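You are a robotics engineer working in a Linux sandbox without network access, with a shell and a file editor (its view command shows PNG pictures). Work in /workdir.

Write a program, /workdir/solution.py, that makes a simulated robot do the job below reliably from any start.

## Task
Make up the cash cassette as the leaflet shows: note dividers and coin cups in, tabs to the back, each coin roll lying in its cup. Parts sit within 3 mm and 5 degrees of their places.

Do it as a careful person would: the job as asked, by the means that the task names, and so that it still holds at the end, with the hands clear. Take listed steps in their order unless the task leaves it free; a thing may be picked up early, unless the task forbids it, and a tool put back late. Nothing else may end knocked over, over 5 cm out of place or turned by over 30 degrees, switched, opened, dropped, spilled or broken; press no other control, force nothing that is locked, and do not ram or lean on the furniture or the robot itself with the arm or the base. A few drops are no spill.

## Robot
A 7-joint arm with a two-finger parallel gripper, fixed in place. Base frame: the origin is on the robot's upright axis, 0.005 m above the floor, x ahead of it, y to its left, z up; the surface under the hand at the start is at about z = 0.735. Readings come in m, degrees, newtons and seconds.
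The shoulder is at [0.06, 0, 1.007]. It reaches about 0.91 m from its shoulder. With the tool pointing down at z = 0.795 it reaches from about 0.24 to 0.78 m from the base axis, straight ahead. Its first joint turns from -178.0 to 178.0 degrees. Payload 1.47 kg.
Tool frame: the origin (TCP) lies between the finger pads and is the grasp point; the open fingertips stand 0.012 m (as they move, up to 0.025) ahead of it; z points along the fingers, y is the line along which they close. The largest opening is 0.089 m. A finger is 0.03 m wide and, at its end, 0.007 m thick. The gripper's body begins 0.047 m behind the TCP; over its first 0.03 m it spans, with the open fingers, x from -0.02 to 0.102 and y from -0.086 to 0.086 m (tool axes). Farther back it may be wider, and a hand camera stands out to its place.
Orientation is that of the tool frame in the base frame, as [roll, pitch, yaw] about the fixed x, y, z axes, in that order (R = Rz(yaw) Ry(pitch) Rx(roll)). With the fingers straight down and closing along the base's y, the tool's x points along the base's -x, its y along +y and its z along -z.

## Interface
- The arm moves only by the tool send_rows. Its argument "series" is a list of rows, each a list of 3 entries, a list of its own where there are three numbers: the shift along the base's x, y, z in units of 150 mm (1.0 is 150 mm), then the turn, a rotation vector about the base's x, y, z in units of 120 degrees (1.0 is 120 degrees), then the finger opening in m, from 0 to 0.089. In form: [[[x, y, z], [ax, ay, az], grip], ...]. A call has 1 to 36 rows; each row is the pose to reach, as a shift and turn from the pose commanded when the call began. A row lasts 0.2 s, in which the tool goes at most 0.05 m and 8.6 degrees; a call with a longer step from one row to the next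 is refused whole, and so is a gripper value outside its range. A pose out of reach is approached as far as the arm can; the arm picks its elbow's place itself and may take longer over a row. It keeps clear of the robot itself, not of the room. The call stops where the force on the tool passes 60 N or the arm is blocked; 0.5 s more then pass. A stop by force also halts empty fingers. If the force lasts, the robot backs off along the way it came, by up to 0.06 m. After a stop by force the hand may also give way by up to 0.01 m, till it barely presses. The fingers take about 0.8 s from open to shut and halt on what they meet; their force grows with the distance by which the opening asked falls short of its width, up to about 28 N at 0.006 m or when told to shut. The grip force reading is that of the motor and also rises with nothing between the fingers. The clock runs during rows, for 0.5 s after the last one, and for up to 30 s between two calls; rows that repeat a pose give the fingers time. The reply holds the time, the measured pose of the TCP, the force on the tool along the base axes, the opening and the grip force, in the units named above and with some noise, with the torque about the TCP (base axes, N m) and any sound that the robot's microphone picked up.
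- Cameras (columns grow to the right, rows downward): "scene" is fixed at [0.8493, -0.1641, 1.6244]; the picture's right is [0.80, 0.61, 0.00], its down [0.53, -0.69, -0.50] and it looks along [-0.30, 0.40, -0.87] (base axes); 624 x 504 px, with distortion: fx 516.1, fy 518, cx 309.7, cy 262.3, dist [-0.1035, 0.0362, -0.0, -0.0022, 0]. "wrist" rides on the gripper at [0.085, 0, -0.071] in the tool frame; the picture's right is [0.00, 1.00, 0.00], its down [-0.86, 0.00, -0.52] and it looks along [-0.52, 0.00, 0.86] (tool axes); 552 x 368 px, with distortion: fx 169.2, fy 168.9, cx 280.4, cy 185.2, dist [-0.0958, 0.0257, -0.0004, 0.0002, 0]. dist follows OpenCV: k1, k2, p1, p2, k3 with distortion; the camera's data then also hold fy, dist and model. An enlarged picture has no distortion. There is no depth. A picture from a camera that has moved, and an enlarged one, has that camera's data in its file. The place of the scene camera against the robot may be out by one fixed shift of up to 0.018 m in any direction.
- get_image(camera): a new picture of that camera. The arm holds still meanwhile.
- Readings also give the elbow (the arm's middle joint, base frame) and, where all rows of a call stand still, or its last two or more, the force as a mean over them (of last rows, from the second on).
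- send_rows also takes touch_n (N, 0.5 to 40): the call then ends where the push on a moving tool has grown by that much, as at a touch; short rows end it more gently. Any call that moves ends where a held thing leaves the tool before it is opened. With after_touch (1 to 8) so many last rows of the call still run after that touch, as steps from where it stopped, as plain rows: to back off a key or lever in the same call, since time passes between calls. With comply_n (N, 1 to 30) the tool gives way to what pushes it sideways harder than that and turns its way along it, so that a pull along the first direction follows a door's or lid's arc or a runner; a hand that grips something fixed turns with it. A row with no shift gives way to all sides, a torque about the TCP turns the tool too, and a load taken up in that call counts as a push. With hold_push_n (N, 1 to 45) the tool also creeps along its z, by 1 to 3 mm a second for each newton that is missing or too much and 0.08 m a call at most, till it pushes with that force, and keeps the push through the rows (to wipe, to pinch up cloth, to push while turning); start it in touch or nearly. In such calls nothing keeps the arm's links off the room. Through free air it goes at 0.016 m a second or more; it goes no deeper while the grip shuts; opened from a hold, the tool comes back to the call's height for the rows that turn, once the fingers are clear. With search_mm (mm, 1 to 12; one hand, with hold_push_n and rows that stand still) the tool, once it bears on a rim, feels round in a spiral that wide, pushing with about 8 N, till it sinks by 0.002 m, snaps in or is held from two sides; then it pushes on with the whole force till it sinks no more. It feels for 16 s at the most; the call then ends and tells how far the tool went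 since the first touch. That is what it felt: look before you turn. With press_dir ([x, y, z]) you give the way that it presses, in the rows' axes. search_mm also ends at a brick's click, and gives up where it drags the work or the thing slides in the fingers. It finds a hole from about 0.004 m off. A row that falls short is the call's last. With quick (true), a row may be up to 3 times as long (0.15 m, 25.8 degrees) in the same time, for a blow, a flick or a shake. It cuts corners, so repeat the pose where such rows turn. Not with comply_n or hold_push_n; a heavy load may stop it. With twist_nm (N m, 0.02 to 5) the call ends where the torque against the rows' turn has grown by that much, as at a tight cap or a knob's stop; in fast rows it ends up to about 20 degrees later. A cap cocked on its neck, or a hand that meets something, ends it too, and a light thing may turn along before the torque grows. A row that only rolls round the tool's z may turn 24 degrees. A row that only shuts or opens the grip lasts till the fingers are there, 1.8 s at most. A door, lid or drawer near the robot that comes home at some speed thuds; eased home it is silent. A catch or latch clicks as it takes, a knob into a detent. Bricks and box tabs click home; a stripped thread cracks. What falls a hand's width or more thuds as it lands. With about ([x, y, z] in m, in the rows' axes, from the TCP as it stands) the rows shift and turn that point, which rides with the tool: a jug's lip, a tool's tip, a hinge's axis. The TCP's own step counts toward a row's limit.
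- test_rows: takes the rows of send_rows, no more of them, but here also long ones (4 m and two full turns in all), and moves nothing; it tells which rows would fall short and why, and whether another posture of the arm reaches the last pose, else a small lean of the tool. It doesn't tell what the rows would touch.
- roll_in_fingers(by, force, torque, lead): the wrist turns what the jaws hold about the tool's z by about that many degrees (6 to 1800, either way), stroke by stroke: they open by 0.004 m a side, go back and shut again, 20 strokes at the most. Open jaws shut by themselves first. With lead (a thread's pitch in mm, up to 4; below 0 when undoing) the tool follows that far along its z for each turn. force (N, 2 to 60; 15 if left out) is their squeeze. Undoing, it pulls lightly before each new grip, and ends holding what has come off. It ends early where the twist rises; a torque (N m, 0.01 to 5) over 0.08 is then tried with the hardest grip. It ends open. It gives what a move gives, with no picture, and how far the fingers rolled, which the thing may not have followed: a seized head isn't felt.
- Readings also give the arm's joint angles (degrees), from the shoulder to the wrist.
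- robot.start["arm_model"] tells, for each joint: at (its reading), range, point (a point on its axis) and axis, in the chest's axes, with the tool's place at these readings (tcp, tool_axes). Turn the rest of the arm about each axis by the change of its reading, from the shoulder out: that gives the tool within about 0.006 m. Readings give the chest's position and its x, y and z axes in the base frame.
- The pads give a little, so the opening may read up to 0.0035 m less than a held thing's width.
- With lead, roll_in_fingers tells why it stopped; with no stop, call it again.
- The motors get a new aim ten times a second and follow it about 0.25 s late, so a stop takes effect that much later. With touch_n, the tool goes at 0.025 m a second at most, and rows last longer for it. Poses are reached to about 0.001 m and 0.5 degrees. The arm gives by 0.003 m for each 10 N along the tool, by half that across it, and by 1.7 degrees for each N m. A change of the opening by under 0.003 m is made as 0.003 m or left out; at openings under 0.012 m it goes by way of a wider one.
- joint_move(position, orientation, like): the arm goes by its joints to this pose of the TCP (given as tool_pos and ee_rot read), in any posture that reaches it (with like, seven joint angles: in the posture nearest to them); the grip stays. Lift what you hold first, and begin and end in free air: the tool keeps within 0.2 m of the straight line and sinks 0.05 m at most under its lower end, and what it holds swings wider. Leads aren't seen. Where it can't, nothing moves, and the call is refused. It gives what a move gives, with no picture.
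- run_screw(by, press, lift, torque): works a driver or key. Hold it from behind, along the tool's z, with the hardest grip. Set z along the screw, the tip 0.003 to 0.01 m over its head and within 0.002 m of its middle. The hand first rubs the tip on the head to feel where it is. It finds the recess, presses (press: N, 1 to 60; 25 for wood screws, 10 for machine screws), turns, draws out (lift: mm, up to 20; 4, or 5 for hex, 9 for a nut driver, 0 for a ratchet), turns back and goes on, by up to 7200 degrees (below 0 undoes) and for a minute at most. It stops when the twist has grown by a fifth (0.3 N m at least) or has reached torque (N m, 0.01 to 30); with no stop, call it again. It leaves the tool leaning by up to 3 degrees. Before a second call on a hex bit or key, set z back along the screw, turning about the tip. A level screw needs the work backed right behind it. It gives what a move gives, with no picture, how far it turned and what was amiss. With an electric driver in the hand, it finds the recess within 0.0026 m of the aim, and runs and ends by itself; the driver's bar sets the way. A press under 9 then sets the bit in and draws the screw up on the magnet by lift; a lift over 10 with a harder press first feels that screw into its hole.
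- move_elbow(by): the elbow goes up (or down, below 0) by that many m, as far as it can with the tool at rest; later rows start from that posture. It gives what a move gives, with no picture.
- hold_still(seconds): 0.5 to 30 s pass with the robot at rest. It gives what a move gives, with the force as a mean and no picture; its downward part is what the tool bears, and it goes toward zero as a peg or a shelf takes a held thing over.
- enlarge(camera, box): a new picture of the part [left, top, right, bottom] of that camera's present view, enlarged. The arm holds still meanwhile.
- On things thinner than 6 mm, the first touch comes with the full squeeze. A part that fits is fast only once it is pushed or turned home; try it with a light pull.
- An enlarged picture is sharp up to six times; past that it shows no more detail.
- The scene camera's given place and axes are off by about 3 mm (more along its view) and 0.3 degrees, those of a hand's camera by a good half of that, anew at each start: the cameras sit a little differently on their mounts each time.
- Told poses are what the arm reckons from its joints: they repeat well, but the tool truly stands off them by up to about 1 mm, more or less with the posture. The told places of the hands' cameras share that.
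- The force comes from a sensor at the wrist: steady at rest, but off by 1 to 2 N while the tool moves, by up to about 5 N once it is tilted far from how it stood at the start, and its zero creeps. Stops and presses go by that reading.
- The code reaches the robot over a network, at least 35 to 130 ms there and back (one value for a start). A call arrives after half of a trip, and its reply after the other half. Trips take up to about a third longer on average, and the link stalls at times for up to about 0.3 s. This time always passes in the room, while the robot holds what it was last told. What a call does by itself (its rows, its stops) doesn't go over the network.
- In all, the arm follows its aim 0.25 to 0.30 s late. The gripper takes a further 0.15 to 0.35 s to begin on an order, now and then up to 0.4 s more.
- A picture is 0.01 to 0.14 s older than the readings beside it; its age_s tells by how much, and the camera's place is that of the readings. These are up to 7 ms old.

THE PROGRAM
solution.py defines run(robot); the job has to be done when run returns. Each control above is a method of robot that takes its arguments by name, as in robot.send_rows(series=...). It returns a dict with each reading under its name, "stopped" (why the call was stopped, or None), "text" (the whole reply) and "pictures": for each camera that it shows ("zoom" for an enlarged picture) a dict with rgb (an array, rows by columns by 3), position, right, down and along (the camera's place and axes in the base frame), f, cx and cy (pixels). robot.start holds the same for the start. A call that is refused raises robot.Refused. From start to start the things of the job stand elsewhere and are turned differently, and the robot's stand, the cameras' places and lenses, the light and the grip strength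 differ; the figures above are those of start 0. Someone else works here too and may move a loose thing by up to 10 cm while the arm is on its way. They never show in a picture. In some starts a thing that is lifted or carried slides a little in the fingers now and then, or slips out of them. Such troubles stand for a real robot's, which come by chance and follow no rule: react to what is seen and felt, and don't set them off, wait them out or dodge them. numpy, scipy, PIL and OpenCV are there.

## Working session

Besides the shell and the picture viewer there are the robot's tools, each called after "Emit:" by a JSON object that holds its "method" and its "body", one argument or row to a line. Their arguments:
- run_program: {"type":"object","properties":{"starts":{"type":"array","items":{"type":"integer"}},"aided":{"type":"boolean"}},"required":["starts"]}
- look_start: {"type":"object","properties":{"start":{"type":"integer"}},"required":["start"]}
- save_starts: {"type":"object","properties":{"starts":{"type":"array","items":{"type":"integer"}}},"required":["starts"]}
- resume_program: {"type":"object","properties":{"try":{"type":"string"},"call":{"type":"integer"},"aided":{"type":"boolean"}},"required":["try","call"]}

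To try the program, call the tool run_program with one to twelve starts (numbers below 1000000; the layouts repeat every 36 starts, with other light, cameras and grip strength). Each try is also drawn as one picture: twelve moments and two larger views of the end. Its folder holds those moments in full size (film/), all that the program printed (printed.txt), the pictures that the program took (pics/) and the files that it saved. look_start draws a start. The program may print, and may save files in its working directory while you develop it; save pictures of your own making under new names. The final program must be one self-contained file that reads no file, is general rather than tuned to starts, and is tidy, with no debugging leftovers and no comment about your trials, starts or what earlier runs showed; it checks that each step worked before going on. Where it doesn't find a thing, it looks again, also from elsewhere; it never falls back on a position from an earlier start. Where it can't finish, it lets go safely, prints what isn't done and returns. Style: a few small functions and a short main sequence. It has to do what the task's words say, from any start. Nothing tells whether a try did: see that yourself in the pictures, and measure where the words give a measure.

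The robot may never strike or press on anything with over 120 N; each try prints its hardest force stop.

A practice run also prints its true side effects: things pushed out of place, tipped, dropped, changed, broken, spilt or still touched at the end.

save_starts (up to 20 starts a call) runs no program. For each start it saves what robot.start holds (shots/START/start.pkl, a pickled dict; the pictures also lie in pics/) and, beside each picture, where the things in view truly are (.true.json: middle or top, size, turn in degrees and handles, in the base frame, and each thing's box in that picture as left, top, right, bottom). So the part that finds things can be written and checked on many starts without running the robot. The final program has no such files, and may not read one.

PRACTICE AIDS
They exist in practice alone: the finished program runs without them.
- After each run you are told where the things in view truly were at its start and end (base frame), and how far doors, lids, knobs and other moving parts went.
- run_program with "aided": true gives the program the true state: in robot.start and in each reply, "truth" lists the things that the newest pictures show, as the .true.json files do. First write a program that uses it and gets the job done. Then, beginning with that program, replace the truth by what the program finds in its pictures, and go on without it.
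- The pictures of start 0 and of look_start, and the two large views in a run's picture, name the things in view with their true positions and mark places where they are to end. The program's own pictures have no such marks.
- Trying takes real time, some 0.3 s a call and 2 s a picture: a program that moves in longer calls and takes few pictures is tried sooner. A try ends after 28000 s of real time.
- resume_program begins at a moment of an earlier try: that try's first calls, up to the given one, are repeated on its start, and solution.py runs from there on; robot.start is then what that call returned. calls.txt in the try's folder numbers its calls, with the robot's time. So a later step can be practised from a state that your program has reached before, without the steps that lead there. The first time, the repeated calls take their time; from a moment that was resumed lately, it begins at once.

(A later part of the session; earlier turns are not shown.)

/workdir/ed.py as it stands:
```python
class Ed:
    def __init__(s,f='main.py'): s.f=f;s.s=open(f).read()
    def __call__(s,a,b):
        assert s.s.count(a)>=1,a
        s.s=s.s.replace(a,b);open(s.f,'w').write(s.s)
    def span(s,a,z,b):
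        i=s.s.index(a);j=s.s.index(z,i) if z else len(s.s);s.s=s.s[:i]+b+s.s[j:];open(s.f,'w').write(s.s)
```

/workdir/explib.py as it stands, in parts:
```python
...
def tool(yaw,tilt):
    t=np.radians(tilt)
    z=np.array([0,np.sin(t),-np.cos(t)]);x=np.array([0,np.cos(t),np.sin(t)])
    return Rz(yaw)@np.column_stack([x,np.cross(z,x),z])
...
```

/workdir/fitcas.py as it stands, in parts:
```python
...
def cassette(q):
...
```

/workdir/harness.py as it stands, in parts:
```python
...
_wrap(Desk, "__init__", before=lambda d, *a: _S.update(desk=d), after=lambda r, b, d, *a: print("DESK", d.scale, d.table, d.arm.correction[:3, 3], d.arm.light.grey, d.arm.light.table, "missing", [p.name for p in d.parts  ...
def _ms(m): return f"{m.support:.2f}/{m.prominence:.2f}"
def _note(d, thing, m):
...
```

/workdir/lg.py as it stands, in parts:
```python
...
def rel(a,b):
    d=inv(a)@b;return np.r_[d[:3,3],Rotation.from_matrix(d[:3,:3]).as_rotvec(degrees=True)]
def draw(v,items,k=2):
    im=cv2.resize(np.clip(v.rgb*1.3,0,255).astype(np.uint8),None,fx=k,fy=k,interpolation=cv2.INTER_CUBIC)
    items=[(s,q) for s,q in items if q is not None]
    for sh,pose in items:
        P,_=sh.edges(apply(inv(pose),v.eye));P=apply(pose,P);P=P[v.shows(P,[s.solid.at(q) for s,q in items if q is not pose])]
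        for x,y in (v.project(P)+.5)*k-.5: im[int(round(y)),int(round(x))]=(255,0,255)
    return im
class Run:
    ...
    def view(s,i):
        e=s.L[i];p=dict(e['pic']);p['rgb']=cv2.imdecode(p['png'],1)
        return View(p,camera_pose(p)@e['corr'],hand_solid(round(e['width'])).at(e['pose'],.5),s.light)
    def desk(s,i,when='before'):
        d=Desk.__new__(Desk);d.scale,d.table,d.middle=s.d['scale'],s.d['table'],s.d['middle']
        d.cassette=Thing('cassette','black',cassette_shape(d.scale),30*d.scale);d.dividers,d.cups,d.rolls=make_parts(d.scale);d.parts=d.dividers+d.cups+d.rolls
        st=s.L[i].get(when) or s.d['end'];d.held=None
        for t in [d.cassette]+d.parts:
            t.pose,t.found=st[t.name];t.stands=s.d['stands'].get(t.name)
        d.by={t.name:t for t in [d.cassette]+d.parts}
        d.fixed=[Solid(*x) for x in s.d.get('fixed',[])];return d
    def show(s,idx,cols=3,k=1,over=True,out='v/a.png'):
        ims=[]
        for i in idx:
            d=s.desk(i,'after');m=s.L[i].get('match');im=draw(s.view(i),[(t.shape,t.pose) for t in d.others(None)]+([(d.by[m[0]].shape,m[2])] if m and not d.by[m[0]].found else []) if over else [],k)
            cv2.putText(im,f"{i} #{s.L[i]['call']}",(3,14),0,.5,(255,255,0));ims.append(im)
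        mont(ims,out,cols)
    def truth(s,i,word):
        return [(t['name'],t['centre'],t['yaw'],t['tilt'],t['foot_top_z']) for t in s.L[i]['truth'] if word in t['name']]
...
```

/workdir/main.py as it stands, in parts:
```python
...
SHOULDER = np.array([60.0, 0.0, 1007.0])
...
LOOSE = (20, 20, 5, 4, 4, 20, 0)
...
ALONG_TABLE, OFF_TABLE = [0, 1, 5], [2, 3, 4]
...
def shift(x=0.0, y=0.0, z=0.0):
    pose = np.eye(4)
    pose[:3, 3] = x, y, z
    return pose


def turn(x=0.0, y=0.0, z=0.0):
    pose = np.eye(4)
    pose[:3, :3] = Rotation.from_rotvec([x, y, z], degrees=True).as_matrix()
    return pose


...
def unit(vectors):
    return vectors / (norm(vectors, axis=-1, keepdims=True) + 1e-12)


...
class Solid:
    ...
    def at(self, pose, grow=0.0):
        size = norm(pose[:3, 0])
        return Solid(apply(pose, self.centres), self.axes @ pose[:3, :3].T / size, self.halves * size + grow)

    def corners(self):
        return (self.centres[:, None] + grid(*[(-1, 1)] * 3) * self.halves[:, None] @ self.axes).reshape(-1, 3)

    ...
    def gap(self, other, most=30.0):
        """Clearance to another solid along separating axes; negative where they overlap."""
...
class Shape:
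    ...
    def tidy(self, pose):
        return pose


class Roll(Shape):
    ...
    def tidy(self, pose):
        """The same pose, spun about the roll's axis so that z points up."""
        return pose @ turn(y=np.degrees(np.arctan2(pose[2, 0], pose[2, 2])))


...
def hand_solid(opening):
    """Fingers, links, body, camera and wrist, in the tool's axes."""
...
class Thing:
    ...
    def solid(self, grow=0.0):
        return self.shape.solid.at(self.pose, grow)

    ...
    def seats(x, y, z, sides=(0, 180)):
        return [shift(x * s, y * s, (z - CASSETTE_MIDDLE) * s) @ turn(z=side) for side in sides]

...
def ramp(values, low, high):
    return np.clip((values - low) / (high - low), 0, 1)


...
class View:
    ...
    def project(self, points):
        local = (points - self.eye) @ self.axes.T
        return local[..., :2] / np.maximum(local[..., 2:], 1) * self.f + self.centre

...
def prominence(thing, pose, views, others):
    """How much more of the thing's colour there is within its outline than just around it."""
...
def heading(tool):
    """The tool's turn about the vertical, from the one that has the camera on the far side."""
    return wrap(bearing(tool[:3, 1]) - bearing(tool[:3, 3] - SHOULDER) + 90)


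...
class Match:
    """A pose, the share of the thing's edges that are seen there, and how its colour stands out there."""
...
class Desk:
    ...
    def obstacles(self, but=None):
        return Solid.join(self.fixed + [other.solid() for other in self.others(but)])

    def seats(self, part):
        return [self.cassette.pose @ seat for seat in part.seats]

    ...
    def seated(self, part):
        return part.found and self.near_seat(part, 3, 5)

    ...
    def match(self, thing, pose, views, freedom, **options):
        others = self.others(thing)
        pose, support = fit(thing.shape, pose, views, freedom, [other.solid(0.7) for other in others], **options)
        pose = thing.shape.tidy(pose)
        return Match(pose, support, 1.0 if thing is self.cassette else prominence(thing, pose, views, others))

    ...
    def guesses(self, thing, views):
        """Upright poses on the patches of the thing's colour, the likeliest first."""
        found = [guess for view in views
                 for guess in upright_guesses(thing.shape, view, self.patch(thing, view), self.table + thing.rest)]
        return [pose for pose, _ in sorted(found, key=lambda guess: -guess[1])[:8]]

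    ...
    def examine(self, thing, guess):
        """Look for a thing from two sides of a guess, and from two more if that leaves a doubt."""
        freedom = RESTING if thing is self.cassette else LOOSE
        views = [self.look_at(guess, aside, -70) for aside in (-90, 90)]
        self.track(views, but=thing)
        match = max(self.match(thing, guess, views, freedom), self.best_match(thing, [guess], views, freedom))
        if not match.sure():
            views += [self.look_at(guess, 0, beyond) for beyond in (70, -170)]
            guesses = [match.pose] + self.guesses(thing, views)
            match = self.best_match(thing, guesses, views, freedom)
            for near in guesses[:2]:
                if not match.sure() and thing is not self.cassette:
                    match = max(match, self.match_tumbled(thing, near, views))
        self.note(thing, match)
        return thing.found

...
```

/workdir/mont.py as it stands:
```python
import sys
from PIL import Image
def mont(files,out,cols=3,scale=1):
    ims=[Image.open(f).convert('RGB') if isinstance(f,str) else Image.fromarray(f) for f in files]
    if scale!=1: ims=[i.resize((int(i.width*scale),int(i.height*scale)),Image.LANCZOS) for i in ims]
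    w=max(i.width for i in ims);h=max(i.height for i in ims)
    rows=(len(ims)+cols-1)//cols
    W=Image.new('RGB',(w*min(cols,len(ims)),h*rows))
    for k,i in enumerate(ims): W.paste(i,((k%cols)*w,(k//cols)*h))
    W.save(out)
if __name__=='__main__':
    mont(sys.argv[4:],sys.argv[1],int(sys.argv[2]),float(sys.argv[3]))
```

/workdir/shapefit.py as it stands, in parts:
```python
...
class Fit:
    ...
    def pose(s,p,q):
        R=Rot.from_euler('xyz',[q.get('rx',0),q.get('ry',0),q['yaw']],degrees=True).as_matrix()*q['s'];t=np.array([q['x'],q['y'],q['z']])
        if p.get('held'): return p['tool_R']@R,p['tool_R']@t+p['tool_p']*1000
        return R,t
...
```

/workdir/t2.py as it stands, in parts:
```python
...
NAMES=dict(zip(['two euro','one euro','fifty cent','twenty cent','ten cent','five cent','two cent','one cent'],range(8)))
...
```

View /workdir/v/a.png

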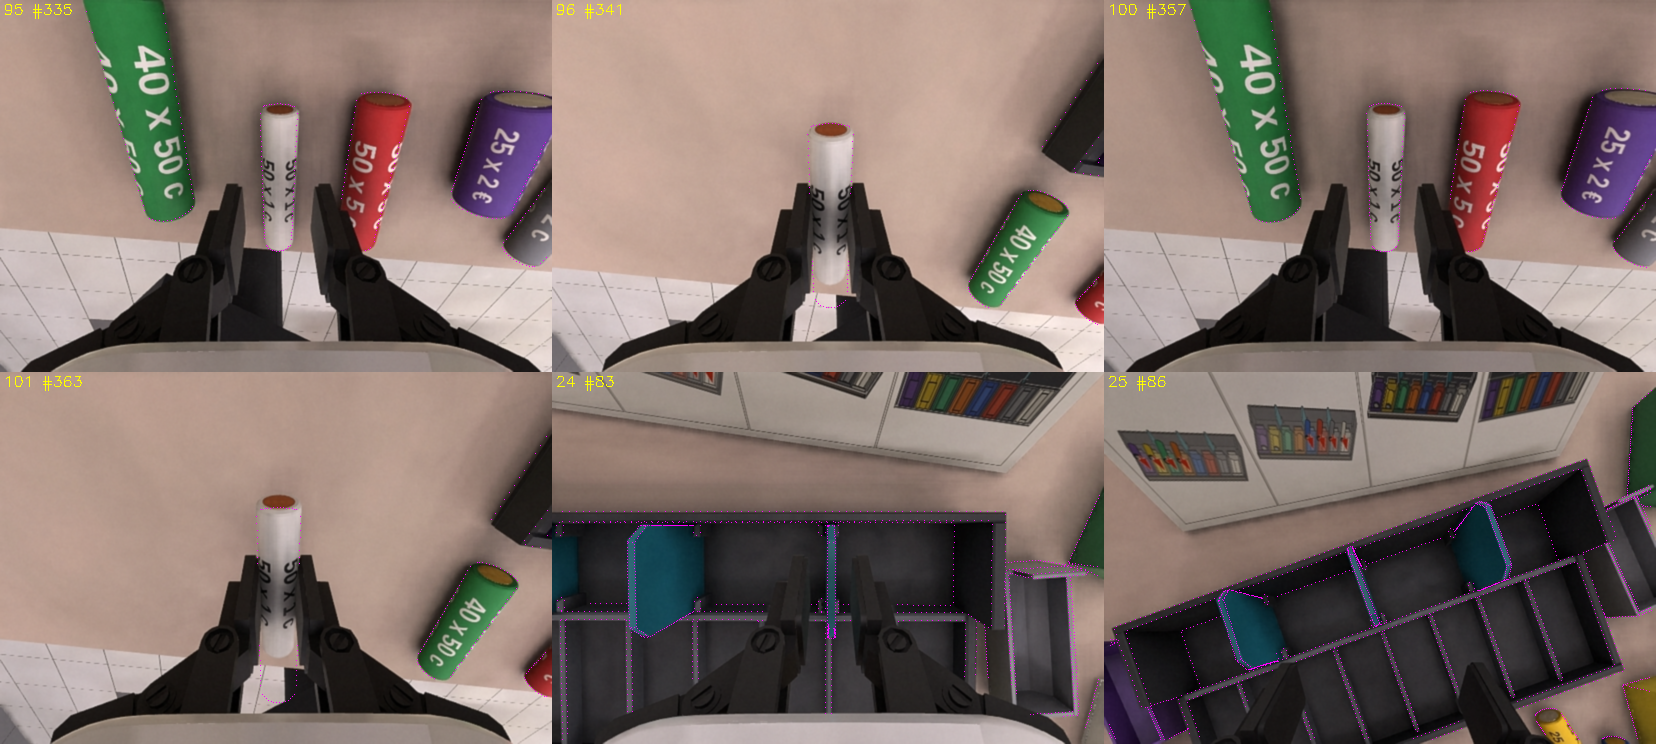

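```bash
cd /workdir && for p in "50 cent cup" "1 cent cup"; do grep -A24 "PLAN $p" runs/010_start43/printed.txt | head -21| grep -E "PLAN|PIC|held|note| T |n=1 " | cut -c1-150; done; python3 - <<'E'
from lg import *
R=Run('010_start43');print(R.truth(70,'fifty cent coin cup'),R.truth(109,'one cent coin cup'))
R.show([68,69,70,107,108,109])
R=Run('010_start48');d=R.desk(len(R.L)-1);p=d.dividers[2]
def wr(tool):
    along = tool[:3, 2];flange = tool[:3, 3] - 247 * along - SHOULDER
    return norm(flange - 76 * unit(flange - (flange @ along) * along))
print(sorted((round(wr(p.pose@g.tool)),round(np.degrees(np.arccos(-(p.pose@g.tool)[2,2]))),round(heading(p.pose@g.tool)),round(hand_solid(20).at(p.pose@g.tool).gap(d.obstacles(),6))) for g in p.grasps if abs(heading(p.pose@g.tool))<135)[:14],norm(p.pose[:2,3]))
E
```

```text
  PLAN 50 cent cup at [345.6  80.   14.6] to [-81.5 -38.1  22.2] tcp [-23.   -7.1  28.6] z [0.0, 0.62, -0.79] w 3.2 open 15.2 drop 17.5 cost 4.0
  #248 send_rows n=13 T t=424.7 p=[788.  364.2 813. ] F=[0.4, -0.2, 0.2] M=[0.02, 0.04, 0.07] g=14.7 q=[ 20  68   5  49  32  39 -63] 
  #249 PIC 67 pose-aim [ 0.4  0.2  0.5 -0.1  0.1  0.1]
  #250 send_rows n=8 T t=427.0 p=[788.5 363.7 789.5] F=[0.4, -0.4, -0.1] M=[0.06, 0.03, 0.07] g=14.7 q=[ 20  70   6  47  32  37 -64] 
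  #251 send_rows n=1  t=428.4 p=[788.5 363.6 789.6] F=[0.4, -0.4, -0.1] M=[0.09, 0.03, 0.06] g=3.2 q=[ 20  70   6  47  32  37 -64] 
  #255 PIC 68 pose-aim [ 0.7 -0.4 -0.4  0.   0.  -0.2]
      held 0.88/0.96 [ 0.  -0.1  0.6  0.3  0.1 -0.1]
      note cassette 0.94/1.00 [-0.3 -0.2 -0.1 -0.  -0.  -0.1]  
  #257 send_rows n=20 T t=441.7 p=[367.2 502.8 814. ] F=[0.5, -0.5, -0.3] M=[0.06, 0.07, 0.09] g=3.2 q=[ 55  26  11 129  37 -15 -32] 
  #258 send_rows n=1  t=443.0 p=[367.1 502.8 813.9] F=[0.5, -0.5, 0.1] M=[0.07, 0.04, 0.08] g=12.0 q=[ 55  26  11 129  37 -15 -32] 
  #262 PIC 69 pose-aim [ 0.1  0.2  0.1 -0.3 -0.   0.1]
  PLAN 1 cent cup at [ 354.4 -116.6   15.4] to [191.6 -37.7  21.9] tcp [-23.   -4.8  28.8] z [0.0, 0.5, -0.87] w 3.2 open 19.2 drop 17.5 cost 3.5
  #392 send_rows n=13 T t=656.7 p=[688.6 199.7 812.6] F=[0.4, 0.0, 0.2] M=[0.0, 0.04, 0.05] g=18.9 q=[ 20  36  -6 100  51  28 -82] 
  #393 PIC 106 pose-aim [ 0.1  0.  -0.7  0.  -0.2 -0.3]
  #394 send_rows n=8 T t=659.1 p=[689.1 199.8 790.4] F=[0.4, -0.1, 0.4] M=[0.0, 0.06, 0.06] g=18.9 q=[ 19  39  -4 100  52  26 -85] 
  #395 send_rows n=1  t=660.5 p=[689.  199.7 790.2] F=[0.3, -0.1, 0.5] M=[0.02, 0.07, 0.06] g=3.2 q=[ 19  39  -4 100  52  27 -85] 
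  #399 PIC 107 pose-aim [ 0.2  0.2 -0.3 -0.2  0.1 -0.1]
      held 0.85/0.92 [-0.1  0.1  0.4  0.1  0.1  0. ]
      note cassette 0.89/1.00 [-0.7  1.   0.   0.   0.  -0.1]  
  #401 send_rows n=18 T t=671.6 p=[596.8 355.8 814.3] F=[0.4, -0.5, 0.0] M=[0.07, 0.05, 0.07] g=3.2 q=[ 36  32  -2 108  47  17 -65] 
  #402 send_rows n=1  t=673.3 p=[596.1 355.  814.1] F=[0.7, -0.8, 0.2] M=[0.09, 0.05, 0.08] g=12.0 q=[ 36  32  -2 108  47  17 -65] 
  #405 PIC 108 pose-aim [ 0.3 -1.   0.3  0.1 -0.3 -0.2]
[('fifty cent coin cup', [0.392, 0.496, 0.786], -33.0, 20, [0.753, 0.818])] [('one cent coin cup', [0.62, 0.345, 0.786], -33.0, 20, [0.753, 0.818])]
[(632, 64, 42, 6), (633, 64, 42, 6), (634, 64, 42, -2), (634, 79, 42, -15), (636, 79, 42, -15), (638, 79, 42, -25), (642, 49, 42, 6), (642, 49, 42, 6), (643, 49, 42, -2), (645, 94, 42, -60), (648, 94, 42, -74), (649, 47, 41, 6), (652, 94, 42, -87), (654, 47, 41, 6)] 918.9270159695327
```

View /workdir/v/a.png

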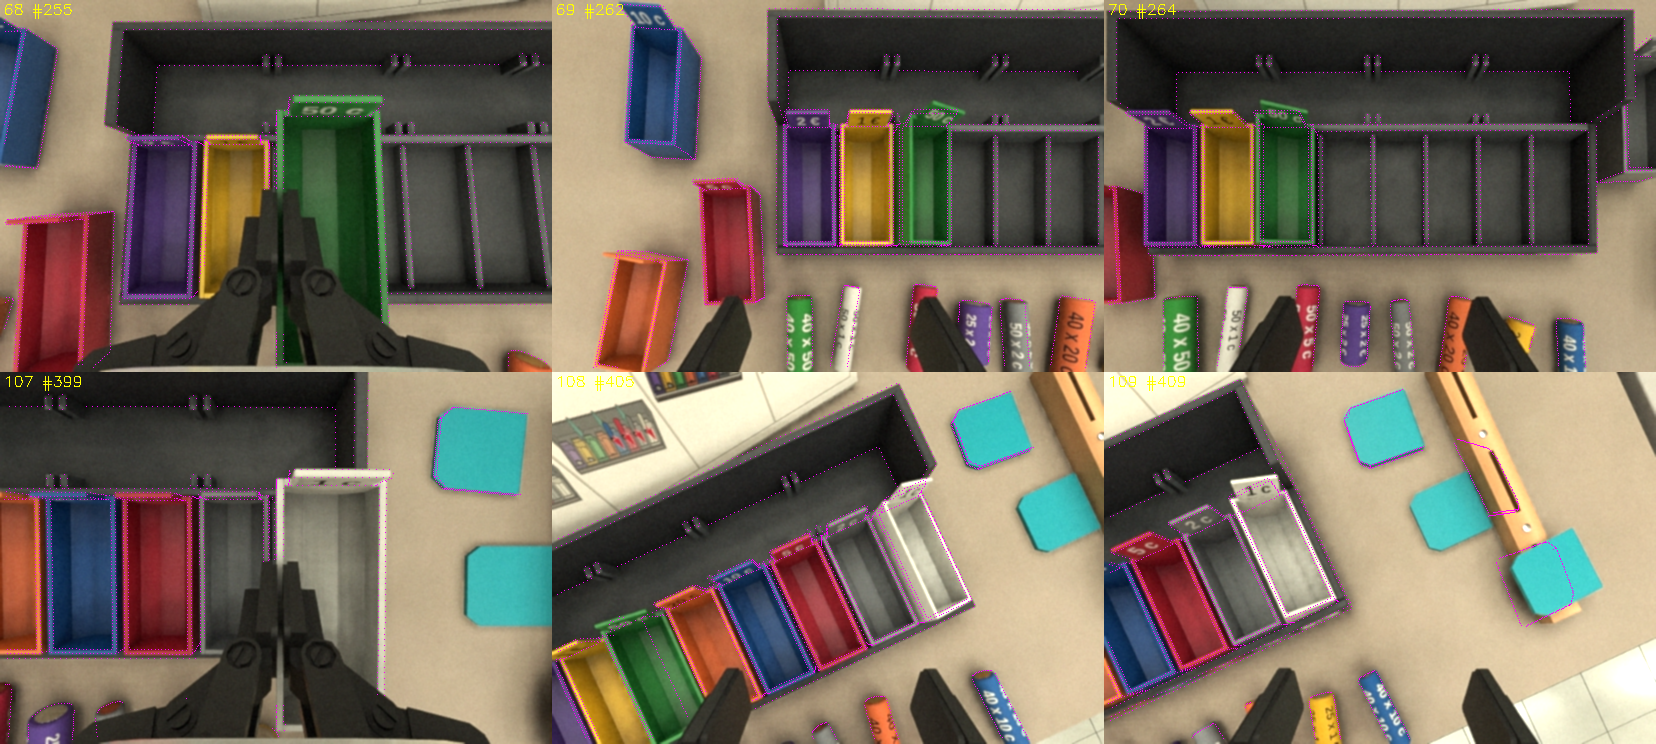

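```bash
cd /workdir && python3 - <<'E'
from ed import Ed
rep=Ed()
rep("ALONG_TABLE, OFF_TABLE = [0, 1, 5], [2, 3, 4]","ABOUT_X, ABOUT_Y, ABOUT_Z = [1, 2, 3], [0, 2, 4], [0, 1, 5]")
rep("# Sets of three pose values over which a fit may jump before it settles.","# A turn and the two shifts across its axis: a fit may jump in these before it settles.")
rep("ALONG_TABLE","ABOUT_Z")
rep("[[0, 2, 4]] * 2","[ABOUT_Y] * 2")
rep("        return max(self.match(part, guess, views, LOOSE, searches=[ABOUT_Z, OFF_TABLE] * 2) for guess in guesses)",
"""        searches = [ABOUT_Y, ABOUT_X, ABOUT_Z] * 2
        return max(self.match(part, guess, views, LOOSE, axes=guess[:3, :3], searches=searches) for guess in [near] + guesses)""")
E
cat > tum.py <<'E'
from lg import *
ims=[]
for name in sys.argv[1].split(','):
  R=Run(name);E=R.d['exam'];want=eval(sys.argv[2]) if len(sys.argv)>2 else None
  for k,(i,n,g) in enumerate(E):
    j=i
    while j<len(R.L) and R.L[j]['width']>85 and (k+1==len(E) or j<E[k+1][0]) and j<i+4: j+=1
    if j-i<4 or (want and i not in want) or (not want and n=='2 cent roll'): continue
    d=R.desk(i+2);p=d.by[n];it=iter(range(i,j));d.look_at=lambda *a:R.view(next(it));d.track=lambda *a,**k:None
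    res=[];d.note=lambda t,m:res.append(m);t=time.time();d.examine(p,g);m=res[-1]
    print(name,i,n,f'{m.support:.2f}/{m.prominence:.2f}',rel(d.middle,m.pose),round(time.time()-t,1),flush=True)
    v=R.view(i+1);im=draw(v,[(p.shape,m.pose)],2);c=np.clip(v.project(m.pose[:3,3])*2,140,v.size*2-140).astype(int)
    im=im[c[1]-140:c[1]+140,c[0]-140:c[0]+140].copy();cv2.putText(im,f"{i}",(3,14),0,.5,(255,255,0));ims.append(im)
mont(ims,'v/a.png',6)
E
export OMP_NUM_THREADS=1 OPENBLAS_NUM_THREADS=1; python3 tum.py 010_start43
```

```text
010_start43 19 note divider 1 0.80/0.77 [ 424.  -159.7   40.7    7.6    0.6 -179.7] 2.0
010_start43 26 note divider 1 0.78/0.96 [ 403.7 -160.3   28.2   -2.2  -77.7   -3.6] 2.0
010_start43 40 note divider 2 0.77/0.95 [396.3 -52.7  37.9   0.1 -57.3  -0.4] 2.1
010_start43 49 note divider 3 0.77/0.95 [397.2  57.6  28.5  -2.8 -76.9  -3.6] 1.9
010_start43 69 50 cent cup 0.85/0.61 [-73.9 -40.5   6.8   0.1 166.3  -0.5] 3.1
010_start43 95 note divider 3 0.90/0.97 [ 340.1   63.2    1.9 -125.2    7.1  125.4] 2.0
010_start43 108 1 cent cup 0.76/0.98 [190.4 -37.   29.7   0.1  16.8  -0.3] 2.8
010_start43 116 1 cent cup 0.44/0.41 [170.4 195.4  -9.2  11.2  14.1 -81.9] 5.1
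010_start43 120 1 cent cup 0.43/0.39 [ 60.3 180.6   6.5   6.1  29.2 -83. ] 5.2
010_start43 124 1 cent cup 0.44/0.30 [-117.2  160.8   -6.9    4.4  -11.5   95.6] 5.1
010_start43 142 note divider 1 0.83/0.97 [ 430.2 -161.5   19.8    2.2  -90.1    1.3] 2.1
010_start43 146 note divider 2 0.83/0.97 [ 369.1  -52.5    1.4 -128.2    0.6  126.4] 1.9
010_start43 151 note divider 1 0.92/0.96 [ 345.4 -119.5    3.9   85.8   62.3  -78.9] 2.0
010_start43 161 note divider 1 0.48/0.75 [ 368.9  -52.3    2.6 -129.8    2.4  124.3] 3.5
010_start43 169 note divider 1 0.61/0.66 [ 358.5 -102.6    3.7  -15.5  -84.4  -22.3] 3.6
010_start43 181 1 cent cup 0.63/0.98 [190.4 -37.5  25.2  19.8  -0.1 178.9] 3.7
010_start43 186 1 cent cup 0.56/0.97 [192.2 -37.   22.1  -0.8  -5.5  -0.4] 3.6
010_start43 193 1 cent cup 0.75/0.98 [190.9 -36.9  30.3  -0.2  15.8  -0.1] 3.5
010_start43 201 1 cent cup 0.50/0.33 [170.3 198.2  -2.9  13.   15.2 -82. ] 5.6
010_start43 205 1 cent cup 0.42/0.40 [ 66.6 180.3   5.3  10.1  22.  -81.9] 5.6
010_start43 209 1 cent cup 0.34/0.32 [116.4 182.8  15.    1.2  -1.5  99.8] 5.5
```

View /workdir/v/a.png

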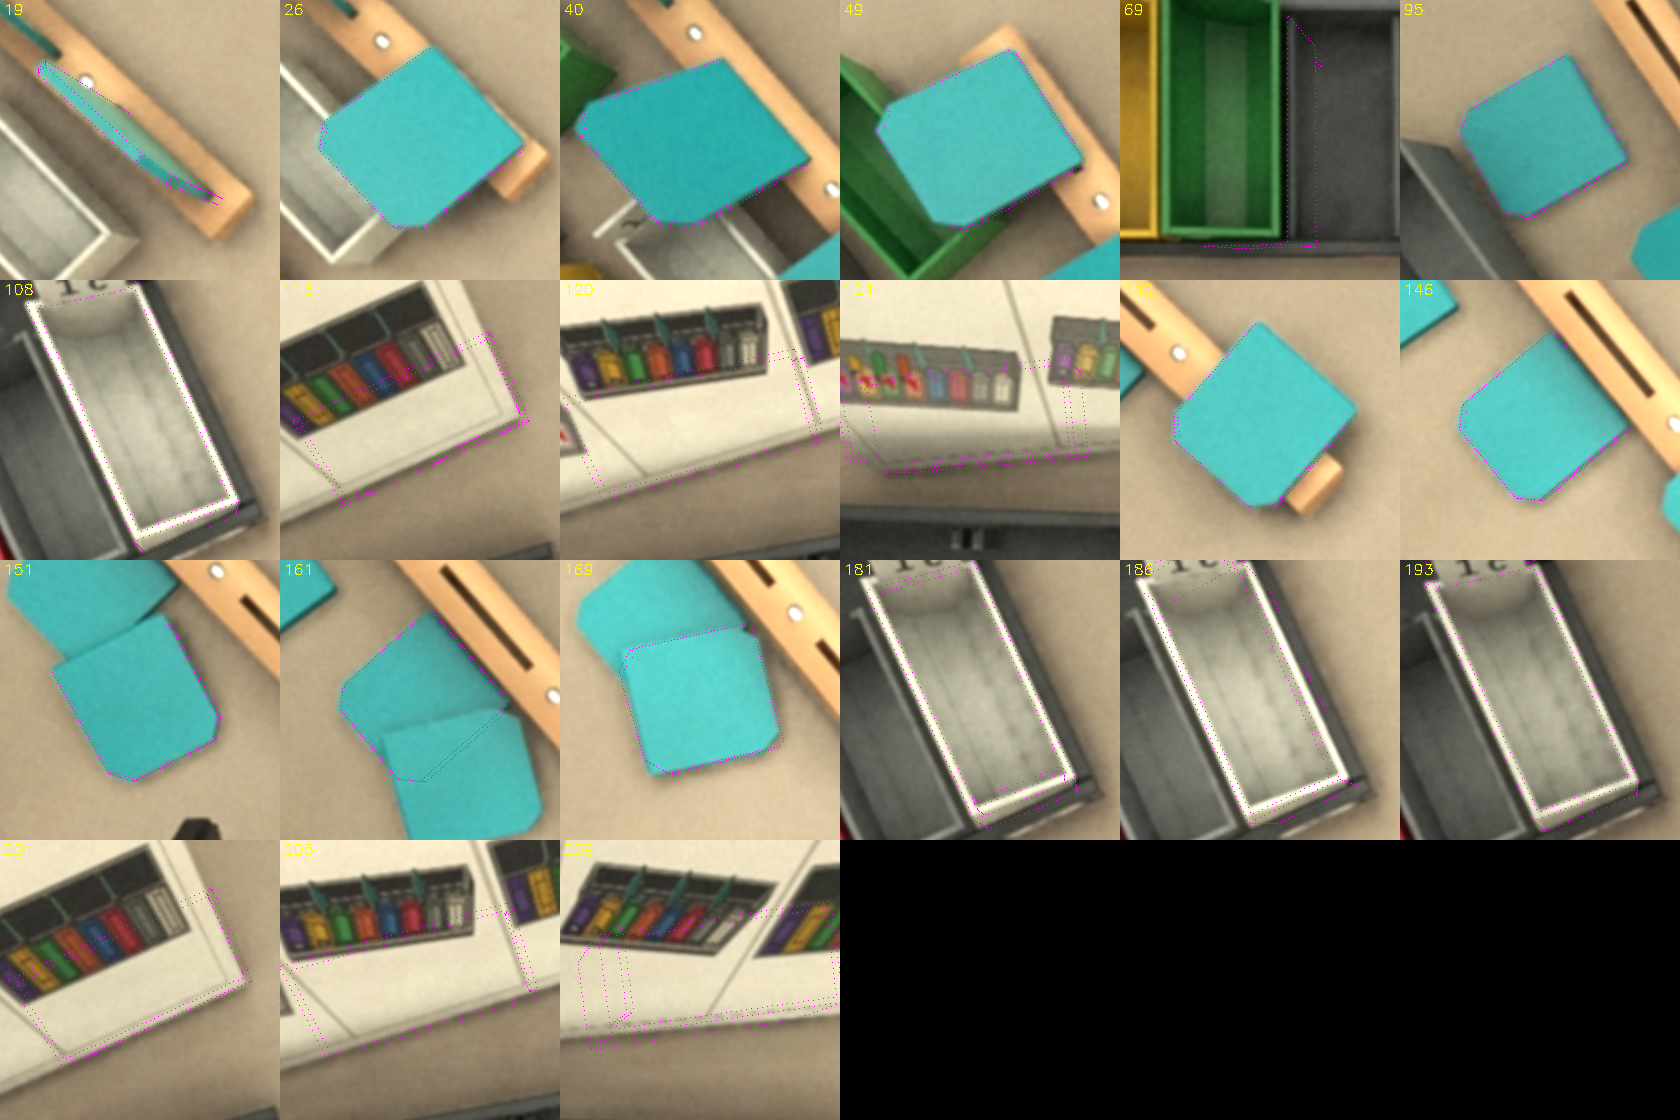

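```bash
cd /workdir && python3 - <<'E'
from ed import Ed
rep=Ed()
rep("""        searches = [ABOUT_Y, ABOUT_X, ABOUT_Z] * 2
        return max(self.match(part, guess, views, LOOSE, axes=guess[:3, :3], searches=searches) for guess in [near] + guesses)""",
"""        guesses += [shift(z=6) @ near @ turn(x, y) for x, y in ((0, 0), (12, 0), (-12, 0), (0, 20), (0, -20))]
        searches = [ABOUT_Y, ABOUT_X, ABOUT_Z] * 2
        return max(self.match(part, guess, views, LOOSE, axes=guess[:3, :3], searches=searches) for guess in guesses)""")
rep("""        pose = thing.shape.tidy(pose)
        return Match(pose, support, 1.0 if thing is self.cassette else prominence(thing, pose, views, others))""",
"""        if thing is self.cassette:
            return Match(pose, support, 1.0)
        body = thing.shape.solid.at(pose)
        room = min(body.gap(self.cassette.solid(), 0), body.corners()[:, 2].min() - self.table)
        return Match(thing.shape.tidy(pose), support * ramp(room, -8, -4), prominence(thing, pose, views, others))""")
rep("            for near in guesses[:2]:","            for near in [guess] + guesses[:2]:")
E
export OMP_NUM_THREADS=1 OPENBLAS_NUM_THREADS=1; python3 tum.py 010_start43 69,108,181,186,193,161,169; python3 - <<'E'
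import glob,re,numpy as np
from collections import defaultdict
D=defaultdict(list)
for f in glob.glob('runs/010*/printed.txt'):
    if '43' in f: continue
    for l in open(f):
        if l.startswith('=='): part=l[3:].rsplit(' ',1)[0].strip()
        if 'EXAMINE' in l: v=np.array(l[l.index('[')+1:-2].split(),float);inside=abs(v[0])<220 and v[1]>-90
        m=re.match(r' +(note|hover|held) (.*?) ?(\d\.\d\d)/(-?\d\.\d\d)',l)
        if m:
            n=m[2] or part
            k='div' if 'div' in n else n if n in('cassette','2 cent cup','1 cent cup','2 cent roll','1 cent roll') else n.split()[-1]
            D[k,m[1]+('_in' if m[1]=='note' and inside and k!='cassette' else '')].append((float(m[3]),float(m[4])))
for k in sorted(D): a=np.array(D[k]);print(k,len(a),np.percentile(a[:,0],[0,10,50]).round(2),np.percentile(a[:,1],[0,10,50]).round(2))
E
python3 lg.py 010_start48 85,86,89,90 2 1.5
```

```text
010_start43 69 50 cent cup 0.84/0.87 [-83.9 -37.6  28.7  -0.   20.2  -0.1] 4.0
010_start43 108 1 cent cup 0.88/0.99 [189.  -37.1  28.7  -0.1  20.5  -0.1] 3.6
010_start43 161 note divider 1 0.47/0.74 [ 368.8  -52.4    2.8 -130.7    3.6  122.5] 6.3
010_start43 169 note divider 1 0.87/0.68 [ 358.5 -103.5    4.5  114.6  -32.4  113.2] 2.6
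010_start43 181 1 cent cup 0.89/0.99 [189.2 -37.   28.9   0.1  20.4  -0. ] 3.6
010_start43 186 1 cent cup 0.88/0.99 [189.2 -37.1  29.   -0.1  20.4  -0.1] 3.5
010_start43 193 1 cent cup 0.88/0.99 [189.3 -36.8  28.7  -0.2  20.5  -0. ] 3.5
('1 cent cup', 'held') 7 [0.8  0.82 0.86] [0.9  0.92 0.95]
('1 cent cup', 'hover') 7 [0.86 0.88 0.91] [0.86 0.87 0.94]
('1 cent cup', 'note') 7 [0.86 0.87 0.92] [0.81 0.83 0.86]
('1 cent cup', 'note_in') 7 [0.81 0.82 0.88] [0.9  0.94 0.98]
('1 cent roll', 'held') 7 [0.34 0.41 0.55] [0.57 0.58 0.71]
('1 cent roll', 'hover') 6 [0.17 0.5  0.85] [-0.22  0.24  0.8 ]
('1 cent roll', 'note') 14 [0.86 0.89 0.93] [0.79 0.8  0.85]
('1 cent roll', 'note_in') 4 [0.71 0.74 0.84] [0.97 0.97 0.98]
('2 cent cup', 'held') 9 [0.8  0.82 0.86] [0.84 0.9  0.95]
('2 cent cup', 'hover') 9 [0.74 0.79 0.84] [0.82 0.84 0.89]
('2 cent cup', 'note') 9 [0.79 0.81 0.87] [0.86 0.86 0.88]
('2 cent cup', 'note_in') 7 [0.87 0.89 0.92] [0.94 0.94 0.95]
('2 cent roll', 'note') 14 [0.63 0.63 0.72] [0.88 0.9  0.92]
('cassette', 'note') 97 [0.82 0.87 0.93] [1. 1. 1.]
('cup', 'held') 53 [0.72 0.84 0.87] [0.89 0.92 0.96]
('cup', 'hover') 46 [0.12 0.87 0.9 ] [-0.12  0.92  0.98]
('cup', 'note') 46 [0.82 0.84 0.91] [0.86 0.89 0.94]
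('cup', 'note_in') 42 [0.81 0.86 0.92] [0.91 0.92 0.94]
('div', 'held') 24 [0.3  0.51 0.75] [0.68 0.71 0.82]
('div', 'hover') 25 [0.48 0.7  0.9 ] [0.48 0.81 0.93]
('div', 'note') 24 [0.82 0.84 0.88] [0.66 0.69 0.78]
('div', 'note_in') 24 [0.74 0.76 0.8 ] [0.89 0.91 0.94]
('roll', 'held') 1 [0.81 0.81 0.81] [0.87 0.87 0.87]
('roll', 'hover') 1 [0.81 0.81 0.81] [0.68 0.68 0.68]
('roll', 'note') 83 [0.81 0.85 0.93] [0.64 0.67 0.75]
('roll', 'note_in') 2 [0.75 0.75 0.76] [0.8  0.81 0.85]
```

View /workdir/v/a.png

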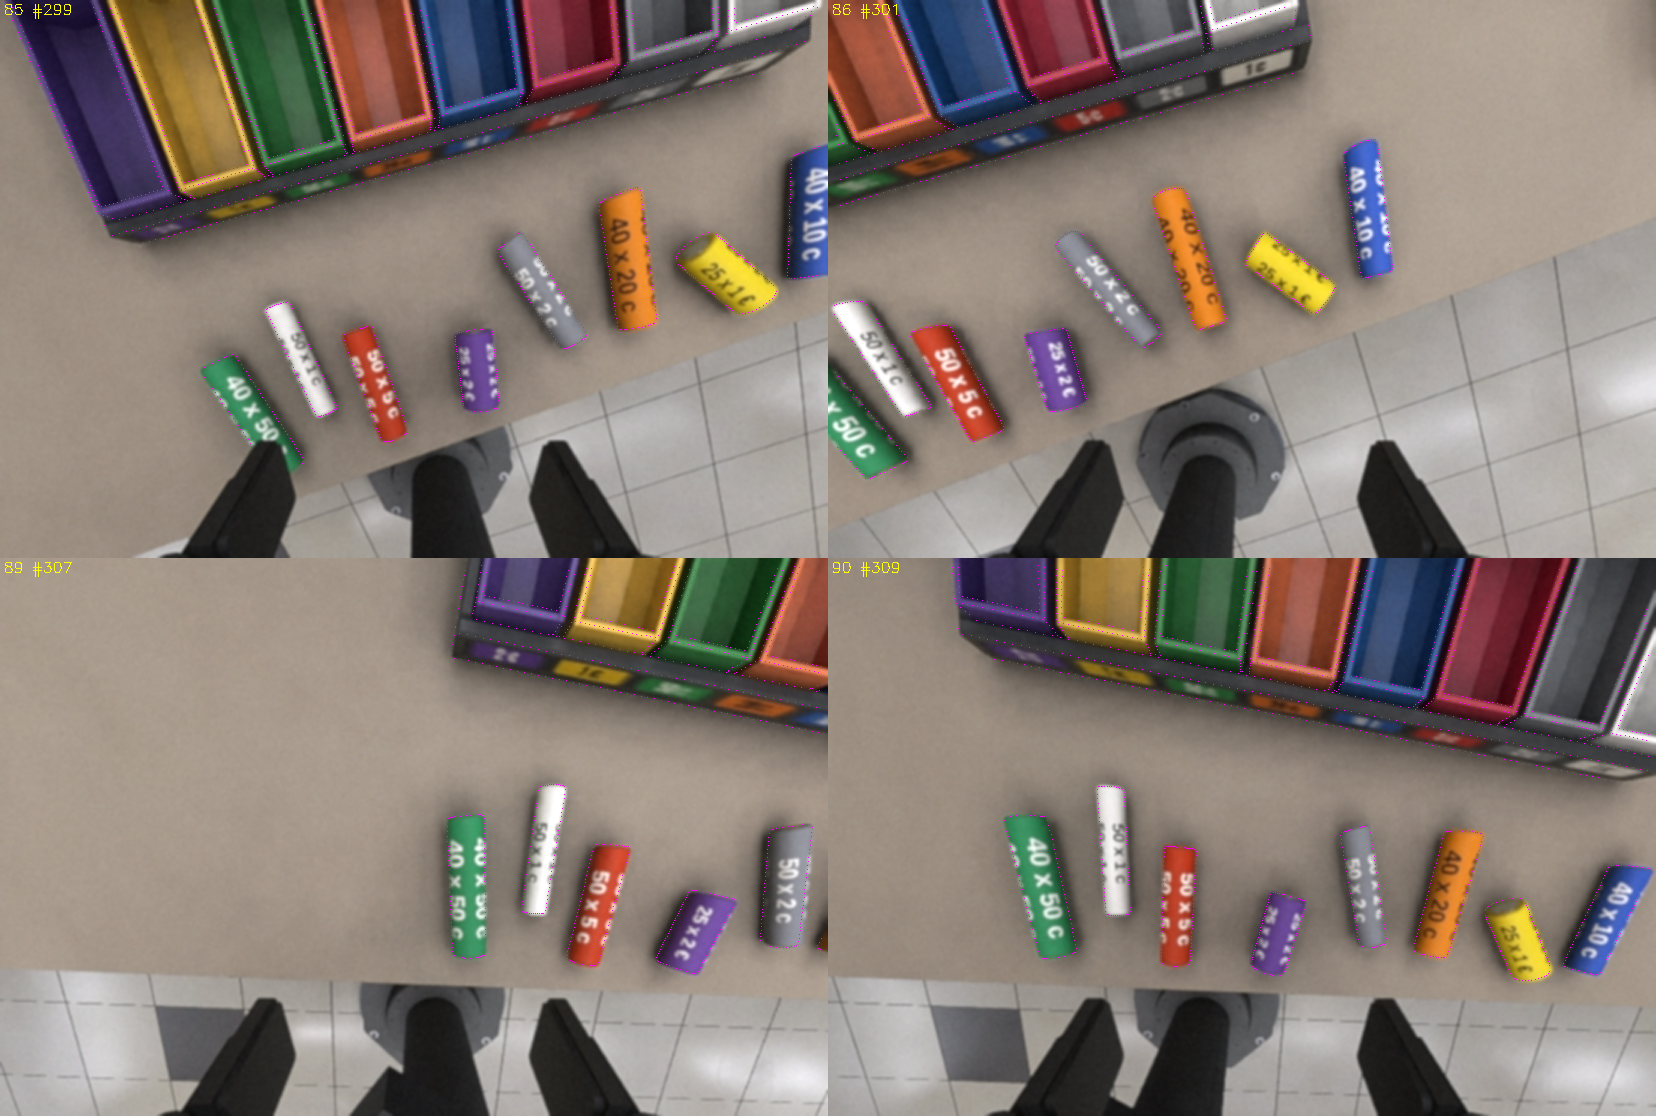

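```bash
cd /workdir && cat > t10.py <<'E'
from lg import *
import t2
from collections import defaultdict
D=defaultdict(list);W={v:k for k,v in t2.NAMES.items()}
for name in sys.argv[1:]:
  R=Run(name);seen=set()
  for i,n,g in R.d['exam']:
    d=R.desk(i+1,'after');p=d.by[n]
    k='div' if 'div' in n else n if n in('2 cent cup','1 cent cup','2 cent roll','1 cent roll') else n.split()[-1]
    if not p.found or (n,d.seated(p)) in seen: continue
    seen.add((n,d.seated(p)));V=[R.view(i),R.view(i+1)];T=[v.tone for v in V]
    row=[]
    for gain in (0,.7,1.5):
        for v,t in zip(V,T): v.tone=t+gain*(t-t.mean(2,keepdims=True))
        m=d.match(p,p.pose,V,LOOSE);w=d.match(p,p.pose@shift(7,9)@turn(z=14),V,LOOSE)
        z0=d.seats(p)[0][2,3] if d.seated(p) else d.table+p.rest
        row+=[m.support*100,w.support*100,10*abs(m.pose[2,3]-z0),10*np.degrees(np.arccos(m.pose[2,2]))]
    D[k,bool(d.seated(p))].append(row)
for k in sorted(D): print(k,len(D[k]),np.mean(D[k],0).round().astype(int).reshape(3,4).tolist())
E
export OMP_NUM_THREADS=1 OPENBLAS_NUM_THREADS=1; python3 t10.py 010_start38 010_start41 010_start45 010_start46 010_start47 010_start48
```

```text
('1 cent cup', False) 6 [[90, 30, 5, 6], [91, 30, 5, 6], [91, 30, 5, 6]]
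('1 cent cup', True) 6 [[87, 0, 2, 3], [87, 0, 2, 3], [87, 0, 2, 3]]
('1 cent roll', False) 6 [[92, 32, 7, 3], [92, 32, 7, 3], [93, 32, 7, 3]]
('1 cent roll', True) 2 [[71, 39, 7, 5], [72, 39, 7, 5], [73, 39, 5, 2]]
('2 cent cup', False) 6 [[85, 26, 5, 5], [87, 26, 5, 5], [88, 27, 5, 5]]
('2 cent cup', True) 6 [[92, 0, 3, 3], [91, 0, 3, 3], [90, 0, 3, 3]]
('2 cent roll', False) 6 [[66, 38, 6, 14], [71, 37, 5, 10], [74, 37, 4, 5]]
('cup', False) 36 [[90, 28, 4, 5], [90, 29, 4, 5], [90, 29, 4, 5]]
('cup', True) 36 [[91, 0, 3, 4], [89, 0, 3, 4], [86, 0, 3, 4]]
('div', False) 18 [[87, 27, 5, 8], [87, 28, 5, 8], [86, 29, 5, 8]]
('div', True) 17 [[78, 8, 5, 18], [76, 8, 5, 18], [76, 9, 5, 18]]
('roll', False) 36 [[92, 32, 4, 3], [94, 32, 4, 3], [95, 32, 5, 3]]
('roll', True) 1 [[52, 45, 18, 31], [62, 46, 29, 48], [63, 47, 41, 32]]
```

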